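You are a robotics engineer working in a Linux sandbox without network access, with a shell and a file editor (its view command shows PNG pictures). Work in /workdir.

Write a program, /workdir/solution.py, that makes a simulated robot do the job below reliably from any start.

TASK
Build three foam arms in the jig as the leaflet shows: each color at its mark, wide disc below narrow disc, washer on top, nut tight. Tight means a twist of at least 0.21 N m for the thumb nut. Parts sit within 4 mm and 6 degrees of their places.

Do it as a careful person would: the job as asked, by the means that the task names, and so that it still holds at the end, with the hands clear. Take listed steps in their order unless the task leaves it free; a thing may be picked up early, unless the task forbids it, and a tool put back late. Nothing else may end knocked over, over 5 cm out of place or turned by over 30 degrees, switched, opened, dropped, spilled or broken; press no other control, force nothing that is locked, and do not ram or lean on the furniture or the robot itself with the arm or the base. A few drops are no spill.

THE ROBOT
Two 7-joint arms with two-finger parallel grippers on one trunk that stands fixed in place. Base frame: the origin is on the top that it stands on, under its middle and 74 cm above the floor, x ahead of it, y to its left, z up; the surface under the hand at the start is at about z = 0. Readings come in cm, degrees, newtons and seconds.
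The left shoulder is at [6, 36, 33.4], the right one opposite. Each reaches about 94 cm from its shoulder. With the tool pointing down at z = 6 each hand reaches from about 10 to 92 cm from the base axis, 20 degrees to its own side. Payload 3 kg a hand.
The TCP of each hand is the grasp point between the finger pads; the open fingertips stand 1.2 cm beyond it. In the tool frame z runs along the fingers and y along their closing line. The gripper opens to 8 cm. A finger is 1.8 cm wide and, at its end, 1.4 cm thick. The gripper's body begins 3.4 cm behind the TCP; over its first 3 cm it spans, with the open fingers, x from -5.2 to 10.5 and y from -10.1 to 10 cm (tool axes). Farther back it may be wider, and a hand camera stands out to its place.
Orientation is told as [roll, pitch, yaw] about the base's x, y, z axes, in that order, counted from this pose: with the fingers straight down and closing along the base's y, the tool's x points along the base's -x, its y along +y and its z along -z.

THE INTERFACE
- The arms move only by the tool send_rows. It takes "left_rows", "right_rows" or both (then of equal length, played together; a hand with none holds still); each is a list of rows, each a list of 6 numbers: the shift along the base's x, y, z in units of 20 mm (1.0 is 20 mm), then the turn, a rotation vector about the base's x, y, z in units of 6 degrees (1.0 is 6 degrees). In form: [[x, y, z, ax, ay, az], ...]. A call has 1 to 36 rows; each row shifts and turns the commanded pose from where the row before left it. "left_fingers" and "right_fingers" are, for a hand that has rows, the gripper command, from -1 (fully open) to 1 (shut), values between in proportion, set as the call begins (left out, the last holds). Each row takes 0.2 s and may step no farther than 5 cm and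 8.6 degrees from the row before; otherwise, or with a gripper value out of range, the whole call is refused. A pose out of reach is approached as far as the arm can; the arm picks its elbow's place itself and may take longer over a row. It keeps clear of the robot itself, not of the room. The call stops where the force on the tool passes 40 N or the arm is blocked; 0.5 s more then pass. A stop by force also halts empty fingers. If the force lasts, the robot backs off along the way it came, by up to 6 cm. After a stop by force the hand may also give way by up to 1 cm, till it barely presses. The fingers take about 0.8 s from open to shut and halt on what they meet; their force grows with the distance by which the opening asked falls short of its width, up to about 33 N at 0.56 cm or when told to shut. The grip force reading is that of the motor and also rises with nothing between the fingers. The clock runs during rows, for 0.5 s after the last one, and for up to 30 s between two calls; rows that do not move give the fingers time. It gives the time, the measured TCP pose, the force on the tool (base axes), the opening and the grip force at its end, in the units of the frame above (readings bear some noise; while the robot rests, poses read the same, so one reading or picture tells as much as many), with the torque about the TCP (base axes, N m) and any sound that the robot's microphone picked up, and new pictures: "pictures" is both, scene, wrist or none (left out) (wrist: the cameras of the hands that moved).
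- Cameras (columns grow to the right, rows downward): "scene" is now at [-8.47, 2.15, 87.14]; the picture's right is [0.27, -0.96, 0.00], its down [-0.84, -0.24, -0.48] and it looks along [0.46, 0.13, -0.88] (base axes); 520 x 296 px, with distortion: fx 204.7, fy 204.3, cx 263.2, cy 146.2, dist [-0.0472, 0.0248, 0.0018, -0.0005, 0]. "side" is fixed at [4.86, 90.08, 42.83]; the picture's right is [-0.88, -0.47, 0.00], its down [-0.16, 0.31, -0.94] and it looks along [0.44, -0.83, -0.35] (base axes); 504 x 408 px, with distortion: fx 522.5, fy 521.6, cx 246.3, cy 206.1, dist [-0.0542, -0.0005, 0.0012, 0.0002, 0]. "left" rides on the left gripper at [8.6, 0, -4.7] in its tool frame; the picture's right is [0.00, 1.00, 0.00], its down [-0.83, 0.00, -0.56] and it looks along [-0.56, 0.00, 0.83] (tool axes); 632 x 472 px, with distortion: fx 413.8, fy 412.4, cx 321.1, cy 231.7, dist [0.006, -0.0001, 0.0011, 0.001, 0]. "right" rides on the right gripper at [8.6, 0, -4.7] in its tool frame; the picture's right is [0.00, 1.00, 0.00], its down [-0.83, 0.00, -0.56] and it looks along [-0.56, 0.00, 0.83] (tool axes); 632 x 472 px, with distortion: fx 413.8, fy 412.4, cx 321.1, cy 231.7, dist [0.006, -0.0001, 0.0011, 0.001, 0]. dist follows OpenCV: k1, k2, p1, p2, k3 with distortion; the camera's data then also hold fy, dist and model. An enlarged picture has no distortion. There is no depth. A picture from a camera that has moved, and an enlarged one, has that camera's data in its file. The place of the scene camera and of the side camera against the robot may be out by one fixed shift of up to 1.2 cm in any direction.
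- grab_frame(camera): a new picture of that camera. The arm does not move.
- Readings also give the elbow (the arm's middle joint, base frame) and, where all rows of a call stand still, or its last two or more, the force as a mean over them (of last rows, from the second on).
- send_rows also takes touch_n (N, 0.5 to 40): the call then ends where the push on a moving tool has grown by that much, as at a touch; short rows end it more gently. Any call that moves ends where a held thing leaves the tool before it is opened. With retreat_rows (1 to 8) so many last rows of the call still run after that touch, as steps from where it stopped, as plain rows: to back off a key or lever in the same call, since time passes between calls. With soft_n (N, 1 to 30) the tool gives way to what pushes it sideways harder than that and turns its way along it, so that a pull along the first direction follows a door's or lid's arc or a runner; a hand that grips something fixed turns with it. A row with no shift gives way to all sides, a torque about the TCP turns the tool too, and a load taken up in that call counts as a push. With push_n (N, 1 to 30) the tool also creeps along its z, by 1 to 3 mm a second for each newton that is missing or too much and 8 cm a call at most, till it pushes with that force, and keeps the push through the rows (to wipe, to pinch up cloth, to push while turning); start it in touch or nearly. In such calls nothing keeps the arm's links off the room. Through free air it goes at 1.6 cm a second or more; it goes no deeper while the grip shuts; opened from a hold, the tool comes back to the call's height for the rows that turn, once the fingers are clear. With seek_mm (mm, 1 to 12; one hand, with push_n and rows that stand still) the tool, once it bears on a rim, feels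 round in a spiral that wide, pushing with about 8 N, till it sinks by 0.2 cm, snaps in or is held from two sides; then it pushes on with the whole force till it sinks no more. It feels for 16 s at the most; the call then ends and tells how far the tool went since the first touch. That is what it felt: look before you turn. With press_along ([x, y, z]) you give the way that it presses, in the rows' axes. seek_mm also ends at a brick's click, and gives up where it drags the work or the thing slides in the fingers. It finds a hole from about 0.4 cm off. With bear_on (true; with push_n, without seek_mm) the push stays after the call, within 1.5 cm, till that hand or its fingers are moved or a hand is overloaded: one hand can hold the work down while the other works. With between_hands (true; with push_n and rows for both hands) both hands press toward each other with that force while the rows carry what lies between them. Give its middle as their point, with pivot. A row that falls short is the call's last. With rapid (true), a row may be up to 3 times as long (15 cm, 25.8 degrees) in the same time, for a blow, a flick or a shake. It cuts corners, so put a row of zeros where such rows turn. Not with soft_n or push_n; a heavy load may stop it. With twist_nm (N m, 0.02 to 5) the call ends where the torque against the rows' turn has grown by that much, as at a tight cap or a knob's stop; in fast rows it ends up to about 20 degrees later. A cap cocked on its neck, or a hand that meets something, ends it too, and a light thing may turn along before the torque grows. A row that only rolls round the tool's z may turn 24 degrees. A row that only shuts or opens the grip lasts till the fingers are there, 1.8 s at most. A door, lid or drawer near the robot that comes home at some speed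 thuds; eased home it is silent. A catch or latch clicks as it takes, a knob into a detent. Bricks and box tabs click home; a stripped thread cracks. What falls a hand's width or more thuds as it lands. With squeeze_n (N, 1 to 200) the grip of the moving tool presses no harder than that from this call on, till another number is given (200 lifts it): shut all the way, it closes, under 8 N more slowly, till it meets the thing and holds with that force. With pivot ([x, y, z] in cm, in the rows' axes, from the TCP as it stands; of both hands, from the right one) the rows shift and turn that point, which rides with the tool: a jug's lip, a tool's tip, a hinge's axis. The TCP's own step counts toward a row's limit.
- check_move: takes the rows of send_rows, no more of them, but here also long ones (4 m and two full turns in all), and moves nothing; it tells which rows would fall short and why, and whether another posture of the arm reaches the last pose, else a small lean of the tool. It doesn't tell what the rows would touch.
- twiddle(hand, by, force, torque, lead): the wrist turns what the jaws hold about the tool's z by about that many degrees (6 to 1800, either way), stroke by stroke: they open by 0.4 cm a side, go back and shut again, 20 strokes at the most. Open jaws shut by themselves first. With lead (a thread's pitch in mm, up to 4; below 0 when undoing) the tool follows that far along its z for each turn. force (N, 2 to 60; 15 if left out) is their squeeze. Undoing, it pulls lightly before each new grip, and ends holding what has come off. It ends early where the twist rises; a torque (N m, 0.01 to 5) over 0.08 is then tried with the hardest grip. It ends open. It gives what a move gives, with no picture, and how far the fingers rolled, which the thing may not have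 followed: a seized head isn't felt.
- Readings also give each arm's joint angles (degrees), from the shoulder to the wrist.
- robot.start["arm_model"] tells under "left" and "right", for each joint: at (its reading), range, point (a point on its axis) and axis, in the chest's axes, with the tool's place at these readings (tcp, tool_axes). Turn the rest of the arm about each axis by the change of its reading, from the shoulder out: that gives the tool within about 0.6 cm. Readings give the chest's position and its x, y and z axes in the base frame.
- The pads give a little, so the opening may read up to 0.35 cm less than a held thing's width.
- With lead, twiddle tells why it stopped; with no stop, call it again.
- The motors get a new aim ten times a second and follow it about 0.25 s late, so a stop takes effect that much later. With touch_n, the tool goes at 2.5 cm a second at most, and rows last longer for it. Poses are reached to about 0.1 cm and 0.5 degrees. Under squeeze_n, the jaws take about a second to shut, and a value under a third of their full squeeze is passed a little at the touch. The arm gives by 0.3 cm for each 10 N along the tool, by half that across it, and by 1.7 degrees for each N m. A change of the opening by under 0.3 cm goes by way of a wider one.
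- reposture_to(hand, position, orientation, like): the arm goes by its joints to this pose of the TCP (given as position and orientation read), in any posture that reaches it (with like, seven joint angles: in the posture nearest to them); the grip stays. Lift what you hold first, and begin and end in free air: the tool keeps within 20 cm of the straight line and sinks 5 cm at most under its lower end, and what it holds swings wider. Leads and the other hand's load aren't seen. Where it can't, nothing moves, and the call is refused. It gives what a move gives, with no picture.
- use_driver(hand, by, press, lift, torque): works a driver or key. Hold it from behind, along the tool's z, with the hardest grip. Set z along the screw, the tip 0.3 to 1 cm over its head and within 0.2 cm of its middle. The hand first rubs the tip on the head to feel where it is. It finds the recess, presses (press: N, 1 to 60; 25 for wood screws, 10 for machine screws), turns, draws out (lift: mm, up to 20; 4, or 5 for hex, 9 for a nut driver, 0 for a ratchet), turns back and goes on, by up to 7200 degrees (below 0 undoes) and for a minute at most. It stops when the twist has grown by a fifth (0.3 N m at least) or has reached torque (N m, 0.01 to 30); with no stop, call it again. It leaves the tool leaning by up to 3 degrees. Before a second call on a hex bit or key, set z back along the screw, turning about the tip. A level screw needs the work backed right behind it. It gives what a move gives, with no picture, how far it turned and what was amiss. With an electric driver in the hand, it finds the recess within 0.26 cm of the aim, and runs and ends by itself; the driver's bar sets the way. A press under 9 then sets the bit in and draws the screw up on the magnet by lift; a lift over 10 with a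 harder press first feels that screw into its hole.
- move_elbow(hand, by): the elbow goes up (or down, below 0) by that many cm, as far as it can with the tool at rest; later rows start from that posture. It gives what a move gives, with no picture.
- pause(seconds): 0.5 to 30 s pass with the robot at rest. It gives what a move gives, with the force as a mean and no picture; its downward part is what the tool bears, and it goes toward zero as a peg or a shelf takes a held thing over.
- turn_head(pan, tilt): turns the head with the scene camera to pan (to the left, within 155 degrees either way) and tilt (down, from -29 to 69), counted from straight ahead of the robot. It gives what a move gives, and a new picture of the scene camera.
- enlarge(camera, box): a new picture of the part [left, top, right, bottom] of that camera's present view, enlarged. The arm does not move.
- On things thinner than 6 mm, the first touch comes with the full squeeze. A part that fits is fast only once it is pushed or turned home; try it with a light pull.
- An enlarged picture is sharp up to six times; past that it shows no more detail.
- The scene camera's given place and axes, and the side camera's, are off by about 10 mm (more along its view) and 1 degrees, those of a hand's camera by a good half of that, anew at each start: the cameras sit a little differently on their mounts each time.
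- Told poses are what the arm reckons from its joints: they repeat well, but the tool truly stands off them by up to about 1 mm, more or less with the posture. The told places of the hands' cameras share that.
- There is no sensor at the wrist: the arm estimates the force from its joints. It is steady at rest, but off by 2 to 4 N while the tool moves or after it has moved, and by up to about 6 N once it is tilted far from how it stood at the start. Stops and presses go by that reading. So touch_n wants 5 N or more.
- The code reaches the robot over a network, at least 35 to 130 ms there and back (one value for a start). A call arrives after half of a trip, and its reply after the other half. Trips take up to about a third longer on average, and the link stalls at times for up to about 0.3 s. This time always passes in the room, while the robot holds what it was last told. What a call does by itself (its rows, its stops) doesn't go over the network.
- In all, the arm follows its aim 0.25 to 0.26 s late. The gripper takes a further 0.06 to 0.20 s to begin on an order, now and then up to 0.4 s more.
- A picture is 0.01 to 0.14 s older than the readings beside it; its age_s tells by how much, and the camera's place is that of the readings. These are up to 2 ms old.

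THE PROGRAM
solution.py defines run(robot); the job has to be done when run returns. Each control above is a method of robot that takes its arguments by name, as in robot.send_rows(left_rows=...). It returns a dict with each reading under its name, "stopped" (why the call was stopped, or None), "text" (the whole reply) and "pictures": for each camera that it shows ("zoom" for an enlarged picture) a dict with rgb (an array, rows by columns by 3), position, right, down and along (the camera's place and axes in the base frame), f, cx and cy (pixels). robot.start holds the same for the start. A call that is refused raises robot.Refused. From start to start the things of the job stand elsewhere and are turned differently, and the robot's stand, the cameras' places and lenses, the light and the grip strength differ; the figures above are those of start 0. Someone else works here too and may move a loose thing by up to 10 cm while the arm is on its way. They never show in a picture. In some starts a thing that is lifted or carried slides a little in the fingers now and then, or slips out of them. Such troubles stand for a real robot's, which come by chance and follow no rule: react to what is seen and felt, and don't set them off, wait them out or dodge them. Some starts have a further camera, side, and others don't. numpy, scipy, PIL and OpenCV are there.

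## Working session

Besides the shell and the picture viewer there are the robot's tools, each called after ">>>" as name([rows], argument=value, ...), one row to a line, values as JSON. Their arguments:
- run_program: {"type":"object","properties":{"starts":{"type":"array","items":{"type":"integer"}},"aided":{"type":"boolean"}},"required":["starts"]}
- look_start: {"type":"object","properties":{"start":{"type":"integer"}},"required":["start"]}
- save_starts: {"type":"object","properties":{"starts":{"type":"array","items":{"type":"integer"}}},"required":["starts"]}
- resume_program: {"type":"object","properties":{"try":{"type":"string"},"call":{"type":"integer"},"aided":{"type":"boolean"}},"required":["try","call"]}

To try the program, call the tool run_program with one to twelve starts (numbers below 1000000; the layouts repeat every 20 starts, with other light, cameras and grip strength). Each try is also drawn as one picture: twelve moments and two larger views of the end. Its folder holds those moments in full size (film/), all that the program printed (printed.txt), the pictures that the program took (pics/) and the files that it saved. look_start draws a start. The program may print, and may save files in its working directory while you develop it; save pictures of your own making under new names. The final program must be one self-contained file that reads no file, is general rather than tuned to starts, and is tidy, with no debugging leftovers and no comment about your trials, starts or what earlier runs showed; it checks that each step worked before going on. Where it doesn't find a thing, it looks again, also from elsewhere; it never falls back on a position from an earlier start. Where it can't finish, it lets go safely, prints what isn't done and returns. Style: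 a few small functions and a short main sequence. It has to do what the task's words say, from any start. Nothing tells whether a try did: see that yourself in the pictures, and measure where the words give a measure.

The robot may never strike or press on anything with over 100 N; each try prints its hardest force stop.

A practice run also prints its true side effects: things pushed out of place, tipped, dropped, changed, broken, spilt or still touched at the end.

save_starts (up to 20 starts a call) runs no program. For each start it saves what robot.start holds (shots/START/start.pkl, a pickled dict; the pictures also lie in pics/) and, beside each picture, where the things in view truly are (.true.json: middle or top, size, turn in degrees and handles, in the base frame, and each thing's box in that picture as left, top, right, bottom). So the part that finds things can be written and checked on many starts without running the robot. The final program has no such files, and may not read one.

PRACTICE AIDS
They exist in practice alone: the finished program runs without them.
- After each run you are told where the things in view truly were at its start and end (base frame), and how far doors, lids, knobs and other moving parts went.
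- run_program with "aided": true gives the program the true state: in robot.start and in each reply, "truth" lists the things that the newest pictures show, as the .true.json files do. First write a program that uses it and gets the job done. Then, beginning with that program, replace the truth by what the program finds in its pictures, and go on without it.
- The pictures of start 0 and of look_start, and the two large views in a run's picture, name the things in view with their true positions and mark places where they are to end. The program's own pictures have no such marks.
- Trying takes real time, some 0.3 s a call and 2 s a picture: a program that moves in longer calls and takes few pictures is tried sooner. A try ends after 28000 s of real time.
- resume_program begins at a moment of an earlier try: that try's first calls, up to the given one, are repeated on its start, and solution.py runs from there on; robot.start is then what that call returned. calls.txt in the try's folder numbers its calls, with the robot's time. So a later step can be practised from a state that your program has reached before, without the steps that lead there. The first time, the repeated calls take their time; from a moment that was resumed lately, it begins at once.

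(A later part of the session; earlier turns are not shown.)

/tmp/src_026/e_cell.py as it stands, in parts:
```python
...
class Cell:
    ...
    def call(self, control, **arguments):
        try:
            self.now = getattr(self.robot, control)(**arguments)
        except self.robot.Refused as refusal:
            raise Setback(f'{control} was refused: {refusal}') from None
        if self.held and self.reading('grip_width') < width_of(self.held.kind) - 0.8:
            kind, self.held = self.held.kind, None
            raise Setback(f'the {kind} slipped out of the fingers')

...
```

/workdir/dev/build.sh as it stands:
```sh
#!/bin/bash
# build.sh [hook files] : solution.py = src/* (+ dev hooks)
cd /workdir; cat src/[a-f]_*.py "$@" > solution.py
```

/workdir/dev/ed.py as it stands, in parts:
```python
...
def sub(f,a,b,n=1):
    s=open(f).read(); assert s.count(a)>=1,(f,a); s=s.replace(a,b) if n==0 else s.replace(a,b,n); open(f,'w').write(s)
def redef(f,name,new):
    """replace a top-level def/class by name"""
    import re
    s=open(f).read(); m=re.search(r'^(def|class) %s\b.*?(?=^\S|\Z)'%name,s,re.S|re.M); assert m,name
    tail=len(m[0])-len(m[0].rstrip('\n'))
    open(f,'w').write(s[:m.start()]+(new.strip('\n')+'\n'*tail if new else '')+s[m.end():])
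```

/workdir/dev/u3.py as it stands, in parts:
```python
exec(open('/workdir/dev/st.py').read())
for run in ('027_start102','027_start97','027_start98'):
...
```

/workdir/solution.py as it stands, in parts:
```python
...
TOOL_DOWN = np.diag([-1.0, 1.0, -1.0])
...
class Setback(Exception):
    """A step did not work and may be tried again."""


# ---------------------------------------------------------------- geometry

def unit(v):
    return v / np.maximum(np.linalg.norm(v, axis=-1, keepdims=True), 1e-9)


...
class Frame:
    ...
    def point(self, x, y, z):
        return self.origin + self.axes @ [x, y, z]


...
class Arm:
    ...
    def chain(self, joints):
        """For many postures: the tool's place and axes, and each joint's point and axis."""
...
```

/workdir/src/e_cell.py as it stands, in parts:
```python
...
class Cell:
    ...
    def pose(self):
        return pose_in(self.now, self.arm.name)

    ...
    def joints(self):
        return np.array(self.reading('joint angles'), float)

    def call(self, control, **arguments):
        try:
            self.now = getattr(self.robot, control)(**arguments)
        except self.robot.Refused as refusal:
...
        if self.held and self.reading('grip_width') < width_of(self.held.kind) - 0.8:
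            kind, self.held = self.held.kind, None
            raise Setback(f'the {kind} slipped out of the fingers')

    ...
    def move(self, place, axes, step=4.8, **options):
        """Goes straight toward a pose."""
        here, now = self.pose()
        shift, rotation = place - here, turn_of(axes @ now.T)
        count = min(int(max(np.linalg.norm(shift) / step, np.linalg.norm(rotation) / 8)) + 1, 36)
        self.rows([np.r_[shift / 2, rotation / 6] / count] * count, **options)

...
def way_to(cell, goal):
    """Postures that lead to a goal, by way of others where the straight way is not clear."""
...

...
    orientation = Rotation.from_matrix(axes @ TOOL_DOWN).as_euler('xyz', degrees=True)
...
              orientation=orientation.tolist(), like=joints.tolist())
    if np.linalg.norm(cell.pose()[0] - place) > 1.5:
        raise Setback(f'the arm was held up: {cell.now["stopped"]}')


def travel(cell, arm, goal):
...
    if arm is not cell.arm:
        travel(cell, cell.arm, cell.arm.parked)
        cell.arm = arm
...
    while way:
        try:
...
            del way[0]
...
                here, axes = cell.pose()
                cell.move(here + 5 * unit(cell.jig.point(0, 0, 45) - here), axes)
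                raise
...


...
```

```bash
cd /workdir && cp keep/solution_026.py solution.py && python3 - <<'EOF'
import sys; sys.path.insert(0,'/workdir/dev')
from ed import *
sub(A, '''    """A step did not work and may be tried again."""
''', '''    """A step did not work and may be tried again."""


class Refusal(Setback):
    """The robot declined a call and did not move."""
''')
sub(Ee, "raise Setback(f'{control} was refused: {refusal}') from None", "raise Refusal(f'{control} was refused: {refusal}') from None")
redef(Ee, 'travel', '''def take_posture(cell, joints):
    (place,), (axes,) = cell.arm.chain(joints[None])[:2]
    orientation = Rotation.from_matrix(axes @ TOOL_DOWN).as_euler('xyz', degrees=True)
    cell.call('reposture_to', hand=cell.arm.name, position=place.tolist(),
              orientation=orientation.tolist(), like=joints.tolist())
    if np.linalg.norm(cell.pose()[0] - place) > 1.5:
        raise Setback(f'the arm was held up: {cell.now["stopped"]}')


def travel(cell, arm, goal):
    """Takes an arm to a posture, after parking the other one; a refused swing is tried in halves."""
    if arm is not cell.arm:
        travel(cell, cell.arm, cell.arm.parked)
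        cell.arm = arm
    way = list(way_to(cell, goal)) if abs(goal - cell.joints()).max() >= 1 else []
    while way:
        try:
            take_posture(cell, way[0])
            del way[0]
        except Refusal:
            if abs(way[0] - cell.joints()).max() < 80:
                here, axes = cell.pose()
                cell.move(here + 5 * unit(cell.jig.point(0, 0, 45) - here), axes)
                raise
            way.insert(0, (way[0] + cell.joints()) / 2)
''')
EOF
sed -n '/^def take_posture/,/^def rise/p' src/e_cell.py; cat dev/mockall.sh
```

```text
def take_posture(cell, joints):
    (place,), (axes,) = cell.arm.chain(joints[None])[:2]
    orientation = Rotation.from_matrix(axes @ TOOL_DOWN).as_euler('xyz', degrees=True)
    cell.call('reposture_to', hand=cell.arm.name, position=place.tolist(),
              orientation=orientation.tolist(), like=joints.tolist())
    if np.linalg.norm(cell.pose()[0] - place) > 1.5:
        raise Setback(f'the arm was held up: {cell.now["stopped"]}')


def travel(cell, arm, goal):
    """Takes an arm to a posture, after parking the other one; a refused swing is tried in halves."""
    if arm is not cell.arm:
        travel(cell, cell.arm, cell.arm.parked)
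        cell.arm = arm
    way = list(way_to(cell, goal)) if abs(goal - cell.joints()).max() >= 1 else []
    while way:
        try:
            take_posture(cell, way[0])
            del way[0]
        except Refusal:
            if abs(way[0] - cell.joints()).max() < 80:
                here, axes = cell.pose()
                cell.move(here + 5 * unit(cell.jig.point(0, 0, 45) - here), axes)
                raise
            way.insert(0, (way[0] + cell.joints()) / 2)


def rise(cell):
export OMP_NUM_THREADS=1 OPENBLAS_NUM_THREADS=1; cd /workdir
python3 -u dev/mock.py $1 > /tmp/m1.txt 2>&1 &
python3 -u dev/mock.py $2 > /tmp/m2.txt 2>&1; wait
grep -v "released nut" /tmp/m1.txt /tmp/m2.txt -h | cut -c1-130 | tr "\n" " " | sed "s/== /\n/g; s/  */ /g" | cut -c1-260 | head -${3:-70}
```

```bash
cd /workdir && timeout 500 bash dev/mockall.sh "0 2" "17 5" 12; bash dev/build.sh dev/hook.py dev/h_flip.py; python3 -c "compile(open('solution.py').read(),'s','exec')"
```

```text
start 0 [36. 10. 0.] 15 time 748 calls 506 cpu 31 max 4.2 
start 2 [31. 0. 0.] 15 laid down nut [ 35. -23. 2.] tilt 0 At 569 s: the nut lay badly in the fingers. laid down nut [ 39. -23. 2.1] tilt 0 At 722 s: the nut lay badly in the fingers. time 841 calls 560 cpu 67 max 10.8 
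start 17 [36. 15. 0.] 15 time 784 calls 519 cpu 48 max 7.0 
start 5 [36. 5. 0.] 15 time 737 calls 508 cpu 25 max 5.1 
```

>>> run_program(starts=[86,98,90,92,93,104], aided=true)

```text
start 86: the program ran to its end; ended at 375 s after 310 calls; force stops 0; side effects: none; picture: runs/031_start86/film.png
truly, at the start (base frame, cm): arm spindle middle [24.0, 30.0, 3.6], turned 89.0 degrees; wide green foam disc middle [24.2, -24.7, 2.5], turned -123.0 degrees; narrow green foam disc middle [44.0, -15.0, 2.5], turned -173.0 degrees; thick washer middle [45.2, 37.8, 1.6], turned 170.0 degrees; arm spindle middle [30.5, 30.0, 3.6], turned 89.0 degrees; wide blue foam disc middle [36.0, -15.6, 2.5], turned 77.0 degrees; narrow blue foam disc middle [48.8, -28.6, 2.5], turned -49.0 degrees; thick washer middle [49.2, 21.9, 1.6], turned 2.0 degrees; arm spindle middle [37.0, 30.0, 3.6], turned 89.0 degrees; wide pink foam disc middle [33.0, -30.8, 2.2], turned -4.0 degrees; narrow pink foam disc middle [21.5, -9.3, 2.5], turned 47.0 degrees; thick washer middle [49.2, 16.9, 1.6], turned 178.0 degrees; thumb nut middle [21.5, 9.9, 1.9], turned -122.0 degrees; thumb nut middle [26.7, 7.1, 1.9], turned -36.0 degrees; thumb nut middle [26.8, -0.8, 1.9], turned 34.0 degrees; foam arm leaflet middle [63.4, 9.5, 13.3], turned -89.0 degrees
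truly, at the end (base frame, cm): arm spindle middle [24.0, 30.0, 3.6], turned 89.0 degrees; wide green foam disc middle [24.2, -24.7, 2.5], turned -123.0 degrees; narrow green foam disc middle [44.0, -15.0, 2.5], turned -173.0 degrees; thick washer middle [45.2, 37.8, 1.6], turned 170.0 degrees; arm spindle middle [30.5, 30.0, 3.6], turned 89.0 degrees; wide blue foam disc middle [36.0, -15.6, 2.5], turned 77.0 degrees; narrow blue foam disc middle [48.8, -28.6, 2.5], turned -49.0 degrees; thick washer middle [49.2, 21.9, 1.6], turned 2.0 degrees; arm spindle middle [37.0, 30.0, 3.6], turned 89.0 degrees; wide pink foam disc middle [33.0, -30.8, 2.2], turned -4.0 degrees; narrow pink foam disc middle [21.5, -9.3, 2.5], turned 47.0 degrees; thick washer middle [49.2, 16.9, 1.6], turned 178.0 degrees; thumb nut middle [21.5, 9.9, 1.9], turned -123.0 degrees; thumb nut middle [26.7, 7.1, 1.9], turned -36.0 degrees; thumb nut middle [46.1, 8.0, 1.9], turned 32.0 degrees
At 134 s: the nut is no longer where it was.
At 278 s: the nut is no longer where it was.

start 98: the program ran to its end; ended at 428 s after 299 calls; force stops 0; side effects: none; picture: runs/031_start98/film.png
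truly, at the start (base frame, cm): arm spindle middle [24.0, 25.0, 3.6], turned 89.0 degrees; wide green foam disc middle [25.7, -34.0, 2.5], turned 71.0 degrees; narrow green foam disc middle [47.3, -18.2, 2.5], turned 56.0 degrees; thick washer middle [48.5, 30.8, 1.6], turned 129.0 degrees; arm spindle middle [30.5, 25.0, 3.6], turned 89.0 degrees; wide blue foam disc middle [33.6, -21.6, 2.5], turned -64.0 degrees; narrow blue foam disc middle [43.3, -32.8, 2.5], turned 43.0 degrees; thick washer middle [45.5, 23.4, 1.6], turned -90.0 degrees; arm spindle middle [37.0, 25.0, 3.6], turned 89.0 degrees; wide pink foam disc middle [35.0, -29.0, 2.5], turned -90.0 degrees; narrow pink foam disc middle [22.9, -20.1, 2.5], turned -121.0 degrees; thick washer middle [43.1, 18.2, 1.6], turned 31.0 degrees; thumb nut middle [25.6, 4.9, 1.9], turned 37.0 degrees; thumb nut middle [24.0, 0.0, 1.9], turned -90.0 degrees; thumb nut middle [22.4, -8.2, 1.9], turned 176.0 degrees; foam arm leaflet middle [63.0, 0.0, 13.3], turned -90.0 degrees
truly, at the end (base frame, cm): arm spindle middle [24.0, 25.0, 3.6], turned 89.0 degrees; wide green foam disc middle [25.7, -34.0, 2.5], turned 71.0 degrees; narrow green foam disc middle [47.3, -18.2, 2.5], turned 56.0 degrees; thick washer middle [48.5, 30.8, 1.6], turned 129.0 degrees; arm spindle middle [30.5, 25.0, 3.6], turned 89.0 degrees; wide blue foam disc middle [33.6, -21.6, 2.5], turned -64.0 degrees; narrow blue foam disc middle [43.3, -32.8, 2.5], turned 43.0 degrees; thick washer middle [45.5, 23.4, 1.6], turned -90.0 degrees; arm spindle middle [37.0, 25.0, 3.6], turned 89.0 degrees; wide pink foam disc middle [35.0, -29.0, 2.5], turned -90.0 degrees; narrow pink foam disc middle [22.9, -20.1, 2.5], turned -121.0 degrees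; thick washer middle [43.1, 18.2, 1.6], turned 31.0 degrees; thumb nut middle [25.6, 4.9, 1.9], turned 37.0 degrees; thumb nut middle [46.1, -3.0, 1.9], turned 172.0 degrees; thumb nut middle [22.4, -8.2, 1.9], turned 176.0 degrees

start 90: the program ran to its end; ended at 265 s after 225 calls; force stops 0; side effects: none; picture: runs/031_start90/film.png
truly, at the start (base frame, cm): arm spindle middle [19.0, 25.0, 3.6], turned 89.0 degrees; wide green foam disc middle [22.5, -29.9, 2.5], turned 100.0 degrees; narrow green foam disc middle [40.7, -16.0, 2.5], turned -175.0 degrees; thick washer middle [38.4, 35.4, 1.4], turned 143.0 degrees; arm spindle middle [25.5, 25.0, 3.6], turned 89.0 degrees; wide blue foam disc middle [34.1, -20.0, 2.5], turned 3.0 degrees; narrow blue foam disc middle [46.2, -32.5, 2.5], turned -88.0 degrees; thick washer middle [38.8, 19.5, 1.6], turned 31.0 degrees; arm spindle middle [32.0, 25.0, 3.6], turned 89.0 degrees; wide pink foam disc middle [33.4, -33.8, 2.5], turned -72.0 degrees; narrow pink foam disc middle [20.7, -15.4, 2.5], turned -176.0 degrees; thick washer middle [38.1, 10.4, 1.6], turned -23.0 degrees; thumb nut middle [19.0, 7.5, 1.9], turned -90.0 degrees; thumb nut middle [21.5, 2.4, 1.9], turned -27.0 degrees; thumb nut middle [21.5, -8.4, 1.9], turned 147.0 degrees; foam arm leaflet middle [58.0, 0.0, 13.3], turned -90.0 degrees
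truly, at the end (base frame, cm): arm spindle middle [19.0, 25.0, 3.6], turned 89.0 degrees; wide green foam disc middle [22.5, -29.9, 2.5], turned 100.0 degrees; narrow green foam disc middle [40.7, -16.0, 2.5], turned -175.0 degrees; thick washer middle [38.4, 35.4, 1.4], turned 143.0 degrees; arm spindle middle [25.5, 25.0, 3.6], turned 89.0 degrees; wide blue foam disc middle [34.1, -20.0, 2.5], turned 3.0 degrees; narrow blue foam disc middle [46.2, -32.5, 2.5], turned -88.0 degrees; thick washer middle [38.8, 19.5, 1.6], turned 31.0 degrees; arm spindle middle [32.0, 25.0, 3.6], turned 89.0 degrees; wide pink foam disc middle [33.4, -33.8, 2.5], turned -72.0 degrees; narrow pink foam disc middle [20.7, -15.4, 2.5], turned -176.0 degrees; thick washer middle [38.1, 10.4, 1.6], turned -23.0 degrees; thumb nut middle [19.0, 7.5, 1.9], turned -90.0 degrees; thumb nut middle [27.3, 8.7, 2.7], turned 178.0 degrees; thumb nut middle [21.5, -8.4, 1.9], turned 147.0 degrees; arm jig middle [30.0, 0.0, 2.8], turned -90.0 degrees
At 232 s: there is no room to grasp a nut.
At 242 s: there is no room to grasp a nut.
At 251 s: there is no room to grasp a nut.
At 260 s: there is no room to grasp a nut.
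Traceback (most recent call last):
  File "solution.py", line 1850, in run
    try: _run(_R(robot))
         ~~~~^^^^^^^^^^^
  File "solution.py", line 1893, in _go
    insist(cell, _ready, tries=4)
    ~~~~~~^^^^^^^^^^^^^^^^^^^^^^^
  File "solution.py", line 1733, in insist
    return action(cell, *arguments)
  File "solution.py", line 1864, in _ready
    if not cell.held: pick(cell, 'blue', 'nut')
                      ~~~~^^^^^^^^^^^^^^^^^^^^^
  File "solution.py", line 1308, in pick
    raise Setback(f'there is no room to grasp a {kind}')
<run_path>.Setback: there is no room to grasp a nut

start 92: the program ran to its end; ended at 449 s after 344 calls; force stops 0; side effects: none; picture: runs/031_start92/film.png
truly, at the start (base frame, cm): arm spindle middle [24.0, 20.0, 3.6], turned 89.0 degrees; wide green foam disc middle [21.7, -36.7, 2.5], turned -62.0 degrees; narrow green foam disc middle [48.6, -22.2, 2.5], turned -164.0 degrees; thick washer middle [48.3, 29.5, 1.6], turned 100.0 degrees; arm spindle middle [30.5, 20.0, 3.6], turned 89.0 degrees; wide blue foam disc middle [37.3, -22.6, 2.5], turned 85.0 degrees; narrow blue foam disc middle [43.0, -33.9, 2.5], turned -172.0 degrees; thick washer middle [44.8, 19.8, 1.6], turned -136.0 degrees; arm spindle middle [37.0, 20.0, 3.6], turned 89.0 degrees; wide pink foam disc middle [33.1, -39.5, 2.5], turned 15.0 degrees; narrow pink foam disc middle [30.3, -27.5, 2.5], turned -42.0 degrees; thick washer middle [44.3, 7.0, 1.6], turned 14.0 degrees; thumb nut middle [25.1, 4.5, 1.9], turned -93.0 degrees; thumb nut middle [27.0, -5.8, 1.9], turned -38.0 degrees; thumb nut middle [24.0, -19.1, 1.9], turned -36.0 degrees; foam arm leaflet middle [63.0, -5.0, 13.3], turned -90.0 degrees
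truly, at the end (base frame, cm): arm spindle middle [24.0, 20.0, 3.6], turned 89.0 degrees; wide green foam disc middle [21.7, -36.7, 2.5], turned -62.0 degrees; narrow green foam disc middle [48.6, -22.2, 2.5], turned -164.0 degrees; thick washer middle [48.3, 29.5, 1.6], turned 100.0 degrees; arm spindle middle [30.5, 20.0, 3.6], turned 89.0 degrees; wide blue foam disc middle [37.3, -22.6, 2.5], turned 85.0 degrees; narrow blue foam disc middle [43.0, -33.9, 2.5], turned -172.0 degrees; thick washer middle [44.8, 19.8, 1.6], turned -136.0 degrees; arm spindle middle [37.0, 20.0, 3.6], turned 89.0 degrees; wide pink foam disc middle [33.1, -39.5, 2.5], turned 15.0 degrees; narrow pink foam disc middle [30.3, -27.5, 2.5], turned -42.0 degrees; thick washer middle [44.3, 7.0, 1.6], turned 14.0 degrees; thumb nut middle [23.8, 2.0, 1.9], turned 56.0 degrees; thumb nut middle [27.0, -5.8, 1.9], turned -37.0 degrees; thumb nut middle [24.0, -19.1, 1.9], turned -36.0 degrees
At 138 s: the nut is no longer where it was.
At 196 s: the nut is no longer where it was.
At 259 s: the nut is no longer where it was.
At 340 s: the nut is no longer where it was.

start 93: the program ran to its end; ended at 363 s after 275 calls; force stops 0; side effects: none; picture: runs/031_start93/film.png
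truly, at the start (base frame, cm): arm spindle middle [24.0, 30.0, 3.6], turned 89.0 degrees; wide green foam disc middle [23.6, -27.1, 2.5], turned 79.0 degrees; narrow green foam disc middle [44.6, -9.3, 2.5], turned 10.0 degrees; thick washer middle [55.9, 31.6, 0.4], turned 164.0 degrees; arm spindle middle [30.5, 30.0, 3.6], turned 89.0 degrees; wide blue foam disc middle [35.0, -14.5, 2.5], turned -90.0 degrees; narrow blue foam disc middle [50.6, -28.0, 2.5], turned -161.0 degrees; thick washer middle [49.2, 28.5, 1.6], turned -108.0 degrees; arm spindle middle [37.0, 30.0, 3.6], turned 89.0 degrees; wide pink foam disc middle [34.8, -27.9, 2.5], turned 39.0 degrees; narrow pink foam disc middle [25.1, -12.7, 2.5], turned -130.0 degrees; thick washer middle [43.6, 16.0, 1.6], turned -5.0 degrees; thumb nut middle [24.4, 10.0, 1.9], turned -14.0 degrees; thumb nut middle [26.3, -1.5, 1.9], turned 53.0 degrees; thumb nut middle [26.1, -6.6, 1.9], turned 18.0 degrees; foam arm leaflet middle [63.0, 5.0, 13.3], turned -90.0 degrees
truly, at the end (base frame, cm): arm spindle middle [24.0, 30.0, 3.6], turned 89.0 degrees; wide green foam disc middle [23.6, -27.1, 2.5], turned 79.0 degrees; narrow green foam disc middle [44.6, -9.3, 2.5], turned 10.0 degrees; thick washer middle [55.9, 31.6, 0.4], turned 164.0 degrees; arm spindle middle [30.5, 30.0, 3.6], turned 89.0 degrees; wide blue foam disc middle [35.0, -14.5, 2.5], turned -90.0 degrees; narrow blue foam disc middle [50.6, -28.0, 2.5], turned -161.0 degrees; thick washer middle [49.2, 28.5, 1.6], turned -108.0 degrees; arm spindle middle [37.0, 30.0, 3.6], turned 89.0 degrees; wide pink foam disc middle [34.8, -27.9, 2.5], turned 39.0 degrees; narrow pink foam disc middle [25.1, -12.7, 2.5], turned -130.0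 degrees; thick washer middle [43.6, 16.0, 1.6], turned -5.0 degrees; thumb nut middle [24.4, 10.0, 1.9], turned -14.0 degrees; thumb nut middle [26.4, -1.4, 1.9], turned 50.0 degrees; thumb nut middle [44.1, -20.0, 1.9], turned 74.0 degrees

start 104: the program ran to its end; ended at 452 s after 315 calls; force stops 0; side effects: none; picture: runs/031_start104/film.png
truly, at the start (base frame, cm): arm spindle middle [19.0, 25.0, 3.6], turned 89.0 degrees; wide green foam disc middle [23.3, -38.0, 1.3], turned -113.0 degrees; narrow green foam disc middle [39.4, -11.3, 2.5], turned -45.0 degrees; thick washer middle [44.8, 31.4, 1.6], turned 155.0 degrees; arm spindle middle [25.5, 25.0, 3.6], turned 89.0 degrees; wide blue foam disc middle [31.5, -17.8, 2.5], turned -99.0 degrees; narrow blue foam disc middle [43.2, -27.2, 2.5], turned -63.0 degrees; thick washer middle [43.3, 22.7, 1.6], turned 150.0 degrees; arm spindle middle [32.0, 25.0, 3.6], turned 89.0 degrees; wide pink foam disc middle [34.9, -29.0, 2.5], turned -110.0 degrees; narrow pink foam disc middle [23.0, -19.7, 2.5], turned 146.0 degrees; thick washer middle [44.6, 15.2, 1.6], turned -69.0 degrees; thumb nut middle [19.0, 7.5, 1.9], turned -90.0 degrees; thumb nut middle [19.0, 0.0, 1.9], turned -90.0 degrees; thumb nut middle [17.9, -5.1, 1.9], turned -100.0 degrees; foam arm leaflet middle [58.0, 0.0, 13.3], turned -90.0 degrees
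truly, at the end (base frame, cm): arm spindle middle [19.0, 25.0, 3.6], turned 89.0 degrees; wide green foam disc middle [23.3, -38.0, 1.3], turned -113.0 degrees; narrow green foam disc middle [39.4, -11.3, 2.5], turned -45.0 degrees; thick washer middle [44.8, 31.4, 1.6], turned 155.0 degrees; arm spindle middle [25.5, 25.0, 3.6], turned 89.0 degrees; wide blue foam disc middle [31.5, -17.8, 2.5], turned -99.0 degrees; narrow blue foam disc middle [43.2, -27.2, 2.5], turned -63.0 degrees; thick washer middle [43.3, 22.7, 1.6], turned 150.0 degrees; arm spindle middle [32.0, 25.0, 3.6], turned 89.0 degrees; wide pink foam disc middle [34.9, -29.0, 2.5], turned -110.0 degrees; narrow pink foam disc middle [23.0, -19.7, 2.5], turned 146.0 degrees; thick washer middle [44.6, 15.2, 1.6], turned -69.0 degrees; thumb nut middle [19.0, 7.5, 1.9], turned -90.0 degrees; thumb nut middle [19.0, 0.0, 1.9], turned -90.0 degrees; thumb nut middle [41.0, -0.8, 1.9], turned 86.0 degrees
At 385 s: the nut is no longer where it was.
```

```bash
cd /workdir && cp keep/solution_026.py solution.py; for s in 86 98 90 92 93 104; do echo "== $s"; grep -hE "FLIP|READY|DROP|REFUSED|!!!|FORCE" runs/031_start$s/log.txt | sed 's/np.float64//g; s/array//g; s/  */ /g' | cut -c1-130; done
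```

```text
== 86
 86.3 READY left [ 0.02 -0.07 0.71] (([-0.09, 0.09, 23.14]), 0)
 86.3 FORCE
!!! At 134 s: the nut is no longer where it was.
 150.9 FLIP begin right [0.05 0.01 0.68] [0. 0. 1.]
 168.1 FLIP end left [0.03 0. 0.77] [-0. 0. -1.]
 168.1 REFUSED reposture_to {'hand': 'left', 'position': ([35.9, 5. , 24. ]), 'orientation': ([ 0.2, -0. , 44.9]), 'like': ([ 46. 
 174.2 READY left [ 0.13 -0.08 0.79] (([-0.09, -0.11, 23.14]), 1)
 176.8 DROP [(([-9.99, -5.81, 1.84]), 0)]
 199.4 READY left [ 0.05 -0.03 0.77] (([ 0.01, -0.01, 23.14]), 1)
 202.1 DROP [(([9.11, 3.39, 1.84]), 0)]
 232.2 READY right [0.06 0.02 0.72] (([ 0.01, -0.01, 23.24]), 0)
 232.2 FORCE
!!! At 278 s: the nut is no longer where it was.
 294.2 FLIP begin left [-0.06 -0.05 0.71] [-0.01 0. 1. ]
 311.9 FLIP end right [0.05 0. 0.83] [-0. 0. -1.]
 316.6 READY right [0.07 0.03 0.83] (([ 0.01, -0.01, 23.04]), 1)
 319.4 DROP [(([9.21, 3.79, 1.84]), 0)]
 357.3 READY right [-0. 0.05 0.69] (([ 0.01, -0.01, 23.14]), 0)
== 98
 93.4 READY left [-0.08 0.05 0.77] (([-0.04, 0.02, 23.15]), 1)
 93.4 FORCE
 157.4 FLIP begin left [0.03 0.08 0.89] [ 0. -0.01 1. ]
 179.4 FLIP end right [0.03 0. 0.76] [ 0.01 -0. -1. ]
 184.3 READY right [-0.04 0.12 0.71] (([-0.04, -0.08, 23.25]), 0)
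 187.2 DROP [(([ 8.66, -2.78, 1.85]), 0)]
 227.6 READY left [-0.04 0. 0.68] (([ 0.06, 0.02, 23.25]), 0)
 230.3 DROP [(([9.06, 1.62, 1.85]), 0)]
 262.6 READY right [0.03 0.15 0.7 ] (([-0.04, 0.12, 23.25]), 1)
 262.6 FORCE
 322.1 FLIP begin left [-0.14 0.02 0.87] [ 0.01 -0. 1. ]
 340.1 FLIP end right [0. 0. 0.75] [-0. -0. -1.]
 347.1 READY right [0.05 0.11 0.88] (([-0.04, 0.02, 23.05]), 2)
 350.1 DROP [(([7.36, 6.42, 1.85]), 180)]
 379.3 FLIP begin right [0.39 0.09 0.75] [ 0.17 -0. 0.98]
 396.4 FLIP end left [0.04 0. 0.72] [-0. 0. -1.]
 405.0 READY left [0.04 0.01 0.74] (([-0.14, 0.02, 23.25]), 0)
== 90
 98.3 READY right [-0.01 0.02 0.69] (([-0.05, 0.05, 23.16]), 0)
 98.3 FORCE
 157.7 FLIP begin left [-0.09 -0.07 0.81] [ 0. -0. 1.]
 174.5 FLIP end right [0.02 0. 0.71] [-0.01 -0. -1. ]
 181.3 READY right [-0.08 -0.02 0.66] (([-0.05, -0.15, 23.16]), 1)
 184.3 DROP [(([ 8.85, -5.45, 1.86]), 0)]
 223.3 READY left [ 0.03 -0.13 0.88] (([ 0.05, -0.15, 23.16]), 0)
 226.9 DROP [(([-3.65, 8.65, 2.66]), 180)]
!!! At 232 s: there is no room to grasp a nut.
!!! At 242 s: there is no room to grasp a nut.
!!! At 251 s: there is no room to grasp a nut.
!!! At 260 s: there is no room to grasp a nut.
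!!! Traceback (most recent call last):
== 92
 87.0 READY right [-0.04 0.08 0.73] (([-0.03, 0.18, 23.25]), 0)
 87.0 FORCE
!!! At 138 s: the nut is no longer where it was.
 153.1 FLIP begin right [0.11 0.06 0.64] [0.01 0. 1. ]
 173.0 FLIP end left [-0.05 0. 0.87] [ 0. 0.01 -1. ]
 173.0 REFUSED reposture_to {'hand': 'left', 'position': ([35.9, -5. , 24. ]), 'orientation': ([ 0.3, 0. , 44.9]), 'like': ([ 54.4
 179.2 READY left [-0.07 -0.01 0.78] (([-0.13, -0.12, 23.25]), 0)
 182.8 DROP [(([-13.23, -5.02, 1.85]), 180)]
!!! At 196 s: the nut is no longer where it was.
 212.2 FLIP begin left [-0.14 -0.06 0.8 ] [0.03 0. 1. ]
 228.8 FLIP end right [-0.01 0. 0.75] [-0.01 0. -1. ]
 233.3 READY right [-0.02 0.08 0.8 ] (([ 0.07, -0.02, 23.05]), 2)
 235.9 DROP [(([-11.03, -7.02, 1.85]), 180)]
!!! At 259 s: the nut is no longer where it was.
 274.4 FLIP begin left [-0.08 -0.01 0.81] [0.02 0. 1. ]
 291.4 FLIP end right [0.06 0. 0.76] [-0. -0. -1.]
 296.0 READY right [0.06 0.1 0.83] (([ 0.07, 0.08, 23.15]), 2)
 296.0 FORCE
!!! At 340 s: the nut is no longer where it was.
 354.9 FLIP begin left [-0.11 -0.05 0.74] [0.01 0. 1. ]
 371.5 FLIP end right [0.01 0. 0.72] [ 0. -0. -1.]
 376.1 READY right [0.02 0.08 0.79] (([ 0.07, 0.08, 23.05]), 2)
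 378.8 DROP [(([11.17, 1.98, 1.85]), 180)]
 403.9 FLIP begin right [-0.01 0.11 0.74] [-0.02 0. 1. ]
 423.6 FLIP end left [0.04 0. 0.79] [ 0. 0. -1.]
 423.6 REFUSED reposture_to {'hand': 'left', 'position': ([36., -5., 24.]), 'orientation': ([ 0.1, 0.2, 45.1]), 'like': ([ 54.2, 0
 429.7 READY left [ 0.11 -0.04 0.85] (([-0.13, -0.12, 23.05]), 1)
== 93
 84.1 READY left [-0.03 0.03 0.68] (([ 0.01, -0. , 23.26]), 1)
 84.1 FORCE
 139.2 FLIP begin right [-0.09 -0.01 0.75] [-0.01 0. 1. ]
 157.5 FLIP end left [0.07 0. 0.77] [ 0. -0. -1.]
 157.5 REFUSED reposture_to {'hand': 'left', 'position': ([36., 5., 24.]), 'orientation': ([-0. , 0.1, 44.7]), 'like': ([ 45.9, -1
 163.6 READY left [0.25 0.01 0.91] (([-0.09, -0.1 , 23.06]), 1)
 167.2 DROP [(([ 8.91, -2.3 , 1.86]), 0)]
 196.0 READY left [-0.12 0.02 0.77] (([ 0.01, -0. , 23.16]), 0)
 199.3 DROP [(([-10.39, -9.1 , 1.86]), 0)]
 228.2 READY right [-0. -0.07 0.73] (([ 0.01, 0.1 , 23.26]), 0)
 228.2 FORCE
 287.3 FLIP begin right [-0.01 -0.07 0.69] [0. 0. 1.]
 305.4 FLIP end left [-0.01 0. 0.81] [ 0. 0. -1.]
 305.4 REFUSED reposture_to {'hand': 'left', 'position': ([35.9, 5. , 24. ]), 'orientation': ([ 0. , 0.1, 45.4]), 'like': ([ 46. ,
 311.4 READY left [0.1 0.02 0.91] (([-0.09, -0.1 , 23.06]), 0)
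 314.0 DROP [(([ 8.91, -6.2 , 1.86]), 0)]
 342.9 READY left [-0.01 0. 0.83] (([ 0.01, -0. , 23.16]), 0)
== 104
 99.8 READY right [0.03 0.04 0.76] (([-0. , 0.04, 23.17]), 0)
 99.8 FORCE
 121.2 REFUSED reposture_to {'hand': 'left', 'position': ([41., -1., 24.]), 'orientation': ([ 0.2, 1.3, -150. ]), 'like': ([ 37. ,
 167.9 FLIP begin left [-0.07 -0. 0.99] [ 0. -0. 1.]
 185.8 FLIP end right [0.03 0. 0.72] [-0. -0. -1.]
 192.3 READY right [0.12 0.09 0.99] (([ 0.1 , 0.14, 23.07]), 1)
 195.2 DROP [(([9.2 , 3.34, 1.87]), 0)]
 233.8 READY right [-0.06 0.09 0.68] (([-0. , 0.04, 23.27]), 0)
 236.6 DROP [(([ 9. , -1.16, 1.87]), 0)]
 274.2 READY left [-0.08 -0.02 0.94] (([-0. , -0.06, 23.07]), 1)
 274.2 FORCE
 332.6 FLIP begin right [-0.04 0.03 0.7 ] [-0. 0. 1.]
 355.0 FLIP end left [0.08 0. 0.67] [ 0. -0. -1.]
 358.4 READY left [ 0.12 -0.01 0.77] (([-0. , -0.06, 23.17]), 2)
 362.4 DROP [(([-7. , 5.14, 1.87]), 180)]
!!! At 385 s: the nut is no longer where it was.
 411.1 FLIP begin left [-0.53 -0. 1.01] [ 0.17 -0. 0.99]
 429.7 FLIP end right [0.03 0. 0.8 ] [-0.01 0. -1. ]
 434.5 READY right [0.09 0.11 0.91] (([ 0.1 , 0.04, 23.07]), 0)
```

```bash
cd /workdir && for s in 86 92 104; do echo "== $s"; grep -hE "identify.*nut|refit|!!!" runs/031_start$s/log.txt | grep -B3 -A4 '!!!' | sed 's/np.float64//g; s/array//g; s/  */ /g; s/ cpu.*//' | cut -c1-150; done; sed -n '/^def fit_round/,/^def /p;/^def identify/,/^def /p;/^def flips_of/,/^def /p;/^def round_outline/,/^def /p;/^def has_colour/,/^def /p' src/c_things.py
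```

```text
== 86
 134.1 identify v79 nut [29.66 -3.95 2.4 ] -> None
 134.1 identify v80 nut [30.06 -0.15 2.4 ] -> None
 134.1 identify v81 nut [29.86 4.25 2.4 ] -> None
!!! At 134 s: the nut is no longer where it was.
 143.7 refit v82 nut [23.89 -2.02 1.9 ] tilt 0.0 sh 0.94 ERR [-0.01 -0.02 0. ] truetilt 180 moved [ 0.05 -0. 0. ]
 145.1 refit v83 nut [23.86 -2.05 1.9 ] tilt 0.0 sh 0.90 ERR [-0.04 -0.05 0. ] truetilt 180 moved [-0.03 -0.03 0. ]
 181.6 identify v95 nut [25.97 -0.73 2.4 ] -> nut [25.95 -0.78 1.9 ] tilt 0.0 sh 0.97 ERR [-0.05 0.02 -0. ] truetilt 0
 181.6 identify v96 nut [26.77 7.07 2.4 ] -> nut [26.62 7.12 1.9 ] tilt 0.0 sh 1.00 ERR [-0.08 0.02 -0. ] truetilt 0
--
 278.2 identify v141 nut [29.64 4.04 2.4 ] -> None
 278.2 identify v142 nut [17.44 1.24 2.4 ] -> None
 278.2 identify v143 nut [30.04 0.64 2.4 ] -> None
!!! At 278 s: the nut is no longer where it was.
 286.9 refit v144 nut [24.03 0.04 1.9 ] tilt 0.0 sh 0.95 ERR [-0.07 0.04 0. ] truetilt 180 moved [0.03 0.02 0. ]
 288.3 refit v145 nut [24.02 0.02 1.9 ] tilt 0.0 sh 0.95 ERR [-0.08 0.02 0. ] truetilt 180 moved [-0. -0.01 0. ]
 333.4 identify v154 nut [45.14 8.81 2.4 ] -> nut [45.14 8.81 1.9 ] tilt 0.0 sh 0.89 ERR [-0.06 0.01 -0. ] truetilt 0
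 333.4 identify v155 nut [26.74 7.01 2.4 ] -> nut [26.62 7.13 1.9 ] tilt 0.0 sh 1.00 ERR [-0.08 0.03 -0. ] truetilt 0
== 92
 138.1 identify v73 nut [21.81 3.65 2.4 ] -> nut [21.85 3.96 1.9 ] tilt 0.0 sh 0.87 ERR [-0.05 -0.04 0. ] truetilt 180
 138.1 identify v74 nut [29.81 6.65 2.4 ] -> None
 138.1 identify v75 nut [16.81 1.05 2.4 ] -> None
!!! At 138 s: the nut is no longer where it was.
 146.1 refit v76 nut [21.88 4.02 1.9 ] tilt 0.0 sh 0.91 ERR [-0.02 0.02 0. ] truetilt 180 moved [0.03 0.06 0. ]
 147.4 refit v77 nut [21.85 4.01 1.9 ] tilt 0.0 sh 0.93 ERR [-0.05 0.01 0. ] truetilt 180 moved [-0.03 -0.01 0. ]
 187.4 identify v88 nut [ 24.14 -19.1 2.4 ] -> nut [ 23.96 -19.12 1.9 ] tilt 0.0 sh 0.96 ERR [-0.04 -0.02 -0. ] truetilt 0
 187.4 identify v89 nut [ 22.74 -10.1 2.4 ] -> nut [ 22.7 -10.01 1.9 ] tilt 0.0 sh 0.77 ERR [ 0. -0.01 -0. ] truetilt 180
--
 196.5 identify v97 nut [ 16.4 -12.96 2.4 ] -> None
 196.5 identify v98 nut [16.6 -6.16 2.4 ] -> None
 196.5 identify v99 nut [29.4 -9.56 2.4 ] -> nut [ 29.82 -10.06 2.7 ] tilt 28.8 sh 0.91 ERR [ 2.82 -4.26 0.8 ] truetilt 0
!!! At 196 s: the nut is no longer where it was.
 205.5 refit v100 nut [ 22.62 -10.05 1.9 ] tilt 0.0 sh 0.93 ERR [-0.08 -0.05 0. ] truetilt 180 moved [-0.04 0. 0. ]
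 206.8 refit v101 nut [ 22.67 -10.06 1.9 ] tilt 0.0 sh 0.93 ERR [-0.03 -0.06 0. ] truetilt 180 moved [ 0.05 -0.01 0. ]
 243.7 identify v111 nut [ 24.12 -18.93 2.4 ] -> nut [ 23.93 -19.08 1.9 ] tilt 0.0 sh 0.97 ERR [-0.07 0.02 -0. ] truetilt 0
 243.7 identify v112 nut [ 24.92 -11.93 2.4 ] -> nut [ 24.82 -11.94 1.9 ] tilt 0.0 sh 0.83 ERR [-0.08 0.06 -0. ] truetilt 180
--
 258.9 identify v118 nut [ 24.54 -11.96 2.4 ] -> nut [ 24.89 -12.05 1.9 ] tilt 0.0 sh 0.93 ERR [-0.01 -0.05 0. ] truetilt 180
 258.9 identify v119 nut [ 24.14 -19.16 2.4 ] -> nut [ 24.06 -19.21 1.9 ] tilt 1.6 sh 0.81 ERR [ 0.06 -0.11 0. ] truetilt 0
 258.9 identify v120 nut [ 29.54 -13.56 2.4 ] -> None
!!! At 259 s: the nut is no longer where it was.
 267.3 refit v121 nut [ 24.84 -12.06 1.9 ] tilt 0.0 sh 0.97 ERR [-0.06 -0.06 0. ] truetilt 180 moved [-0.05 -0.01 0. ]
 268.6 refit v122 nut [ 24.85 -12.06 1.9 ] tilt 0.0 sh 0.96 ERR [-0.05 -0.06 0. ] truetilt 180 moved [ 0. -0. 0.]
 332.0 identify v133 nut [23.69 1.92 2.4 ] -> nut [23.72 1.98 1.9 ] tilt 0.0 sh 0.78 ERR [-0.08 -0.02 -0. ] truetilt 180
 332.0 identify v134 nut [ 24.09 -19.08 2.4 ] -> nut [ 23.94 -19.1 1.9 ] tilt 0.0 sh 0.99 ERR [-0.06 -0. -0. ] truetilt 0
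--
 339.5 identify v143 nut [16.93 5.26 2.4 ] -> None
 339.5 identify v144 nut [30.13 -0.54 2.4 ] -> None
 339.5 identify v145 nut [29.73 -2.54 2.4 ] -> None
!!! At 340 s: the nut is no longer where it was.
 348.1 refit v146 nut [23.77 2. 1.9 ] tilt 0.0 sh 0.95 ERR [-0.03 -0. 0. ] truetilt 180 moved [-0.02 0.02 0. ]
 349.4 refit v147 nut [23.78 1.99 1.9 ] tilt 0.0 sh 0.96 ERR [-0.02 -0.01 0. ] truetilt 180 moved [ 0.01 -0.01 0. ]
 387.0 identify v156 nut [46.71 -2.98 2.4 ] -> nut [46.98 -3. 1.9 ] tilt 0.0 sh 0.91 ERR [-0.12 0. -0. ] truetilt 180
 387.0 identify v157 nut [ 24.11 -18.98 2.4 ] -> nut [ 23.93 -19.08 1.9 ] tilt 0.0 sh 0.95 ERR [-0.07 0.02 -0. ] truetilt 0
== 104
 385.0 identify v148 nut [24.84 11.56 2.4 ] -> None
 385.0 identify v149 nut [25.04 0.36 2.4 ] -> None
 385.0 identify v150 nut [25.24 -4.24 2.4 ] -> None
!!! At 385 s: the nut is no longer where it was.
 403.9 refit v151 nut [23.98 5.24 1.9 ] tilt 0.0 sh 0.95 ERR [-0.02 0.04 0. ] truetilt 180 moved [ 0.02 -0.06 0. ]
 405.3 refit v152 nut [24.02 5.2 1.9 ] tilt 0.0 sh 0.89 ERR [0.02 0. 0. ] truetilt 180 moved [ 0.04 -0.04 0. ]
def round_outline(kind, eye):
    """Both rims, the sides, the hole and a nut's boss; seen from above, the lower edges fade into shadow."""
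    radius, height = ROUND[kind]
    way = int(np.copysign(1, eye[2]))
    depth, bore, sunk = (NUT_WHEEL, 0.47, 0) if kind == 'nut' else (height, 0.44, 0.1)
    near, far = (height / 2, height / 2 - depth)[::way]
    open_to_eye = abs(eye[2] - near) > 0.55 * np.hypot(*eye[:2])
    faint = (0.6 if 'disc' in kind else 0.3) if open_to_eye else 1
    boss = [rim(eye, NUT_BOSS, z, 1, 1, way < 0) for z in (near, -height / 2) if kind == 'nut']
    return joined([rim(eye, radius, near, way), rim(eye, radius, far, -way, 1, faint),
                   rim(eye, bore, way * (height / 2 - sunk), way, 2, 0.7 * open_to_eye)]
                  + flanks(eye, radius, far, near, 14, faint * (0.7 if open_to_eye else 2)) + boss)


def foot_edges(eye):
def has_colour(view, part):
    """Whether the part's face has the colour of its kind, and is dark or light as it should be."""
    radius, low, high = SLEEVE if part.kind == 'spindle' else part.sections()[0]
    middle = part.centre + part.axis * (low + high) / 2
    inner, outer = (view.sample(view.project(middle + CIRCLE * size))
                    for size in (0.6 * radius, radius + 1.2))
    off = np.linalg.norm(np.median(view.chroma(inner), 0) - CHROMA[hue_of(part.kind)])
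    if part.kind in ('washer', 'nut'):
        return off < 0.2 and (np.median(inner) < np.median(outer)) == (part.kind == 'nut')
    return off < (0.25 if part.kind == 'spindle' else 0.35)


def levels_near(jig, point):
def flips_of(kind):
    """The turns that show a round part's different faces."""
    return (0, 180) if kind == 'nut' else (0,)


def fit_round(view, kind, point, levels):
def fit_round(view, kind, point, levels):
    """The pose that best explains a blob: flat if that fits, else leaning or on its side."""
    flat = best_of([fit_part(view, resting(view, kind, point, turn(X * flip), level),
                             LEVEL_SHIFTS, [], WIDE_SEARCH) for level in levels for flip in flips_of(kind)])
    if flat.share > (0.9 if len(levels) > 1 else 0.78):  # away from an edge, parts seldom lean
        return flat
    leans = ([np.eye(3)] + [turn(way * lean) for way in CIRCLE[::8] for lean in (25, 50)]
             + [turn(way * (90 + flip)) for way in CIRCLE[:32:8] for flip in flips_of(kind)])
    fits = [fit_part(view, resting(view, kind, point, axes, 0.5), np.diag([0.6, 0.6, 0.5]),
                     15 * axes.T[:2], WIDE_SEARCH) for axes in leans]
    fits.sort(key=lambda part: -part.share)
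    tilted = best_of([polished(view, part, 0.35, 12) for part in fits[:2]])
    return tilted if tilted.share > max(flat.share + 0.06, 0.75) else flat


def lying_axes(way):
def identify(view, jig, kind, point, way):
    """The part at a sighting in an enlarged picture, or None."""
    if kind == 'spindle':
        part = fit_spindle(view, point, way)
    else:
        part = best_of([fit_round(view, name, point, levels_near(jig, point))
                        for name in {kind, kind.replace('wide', 'narrow')}])
    return part if part.share > 0.68 and has_colour(view, part) else None
```

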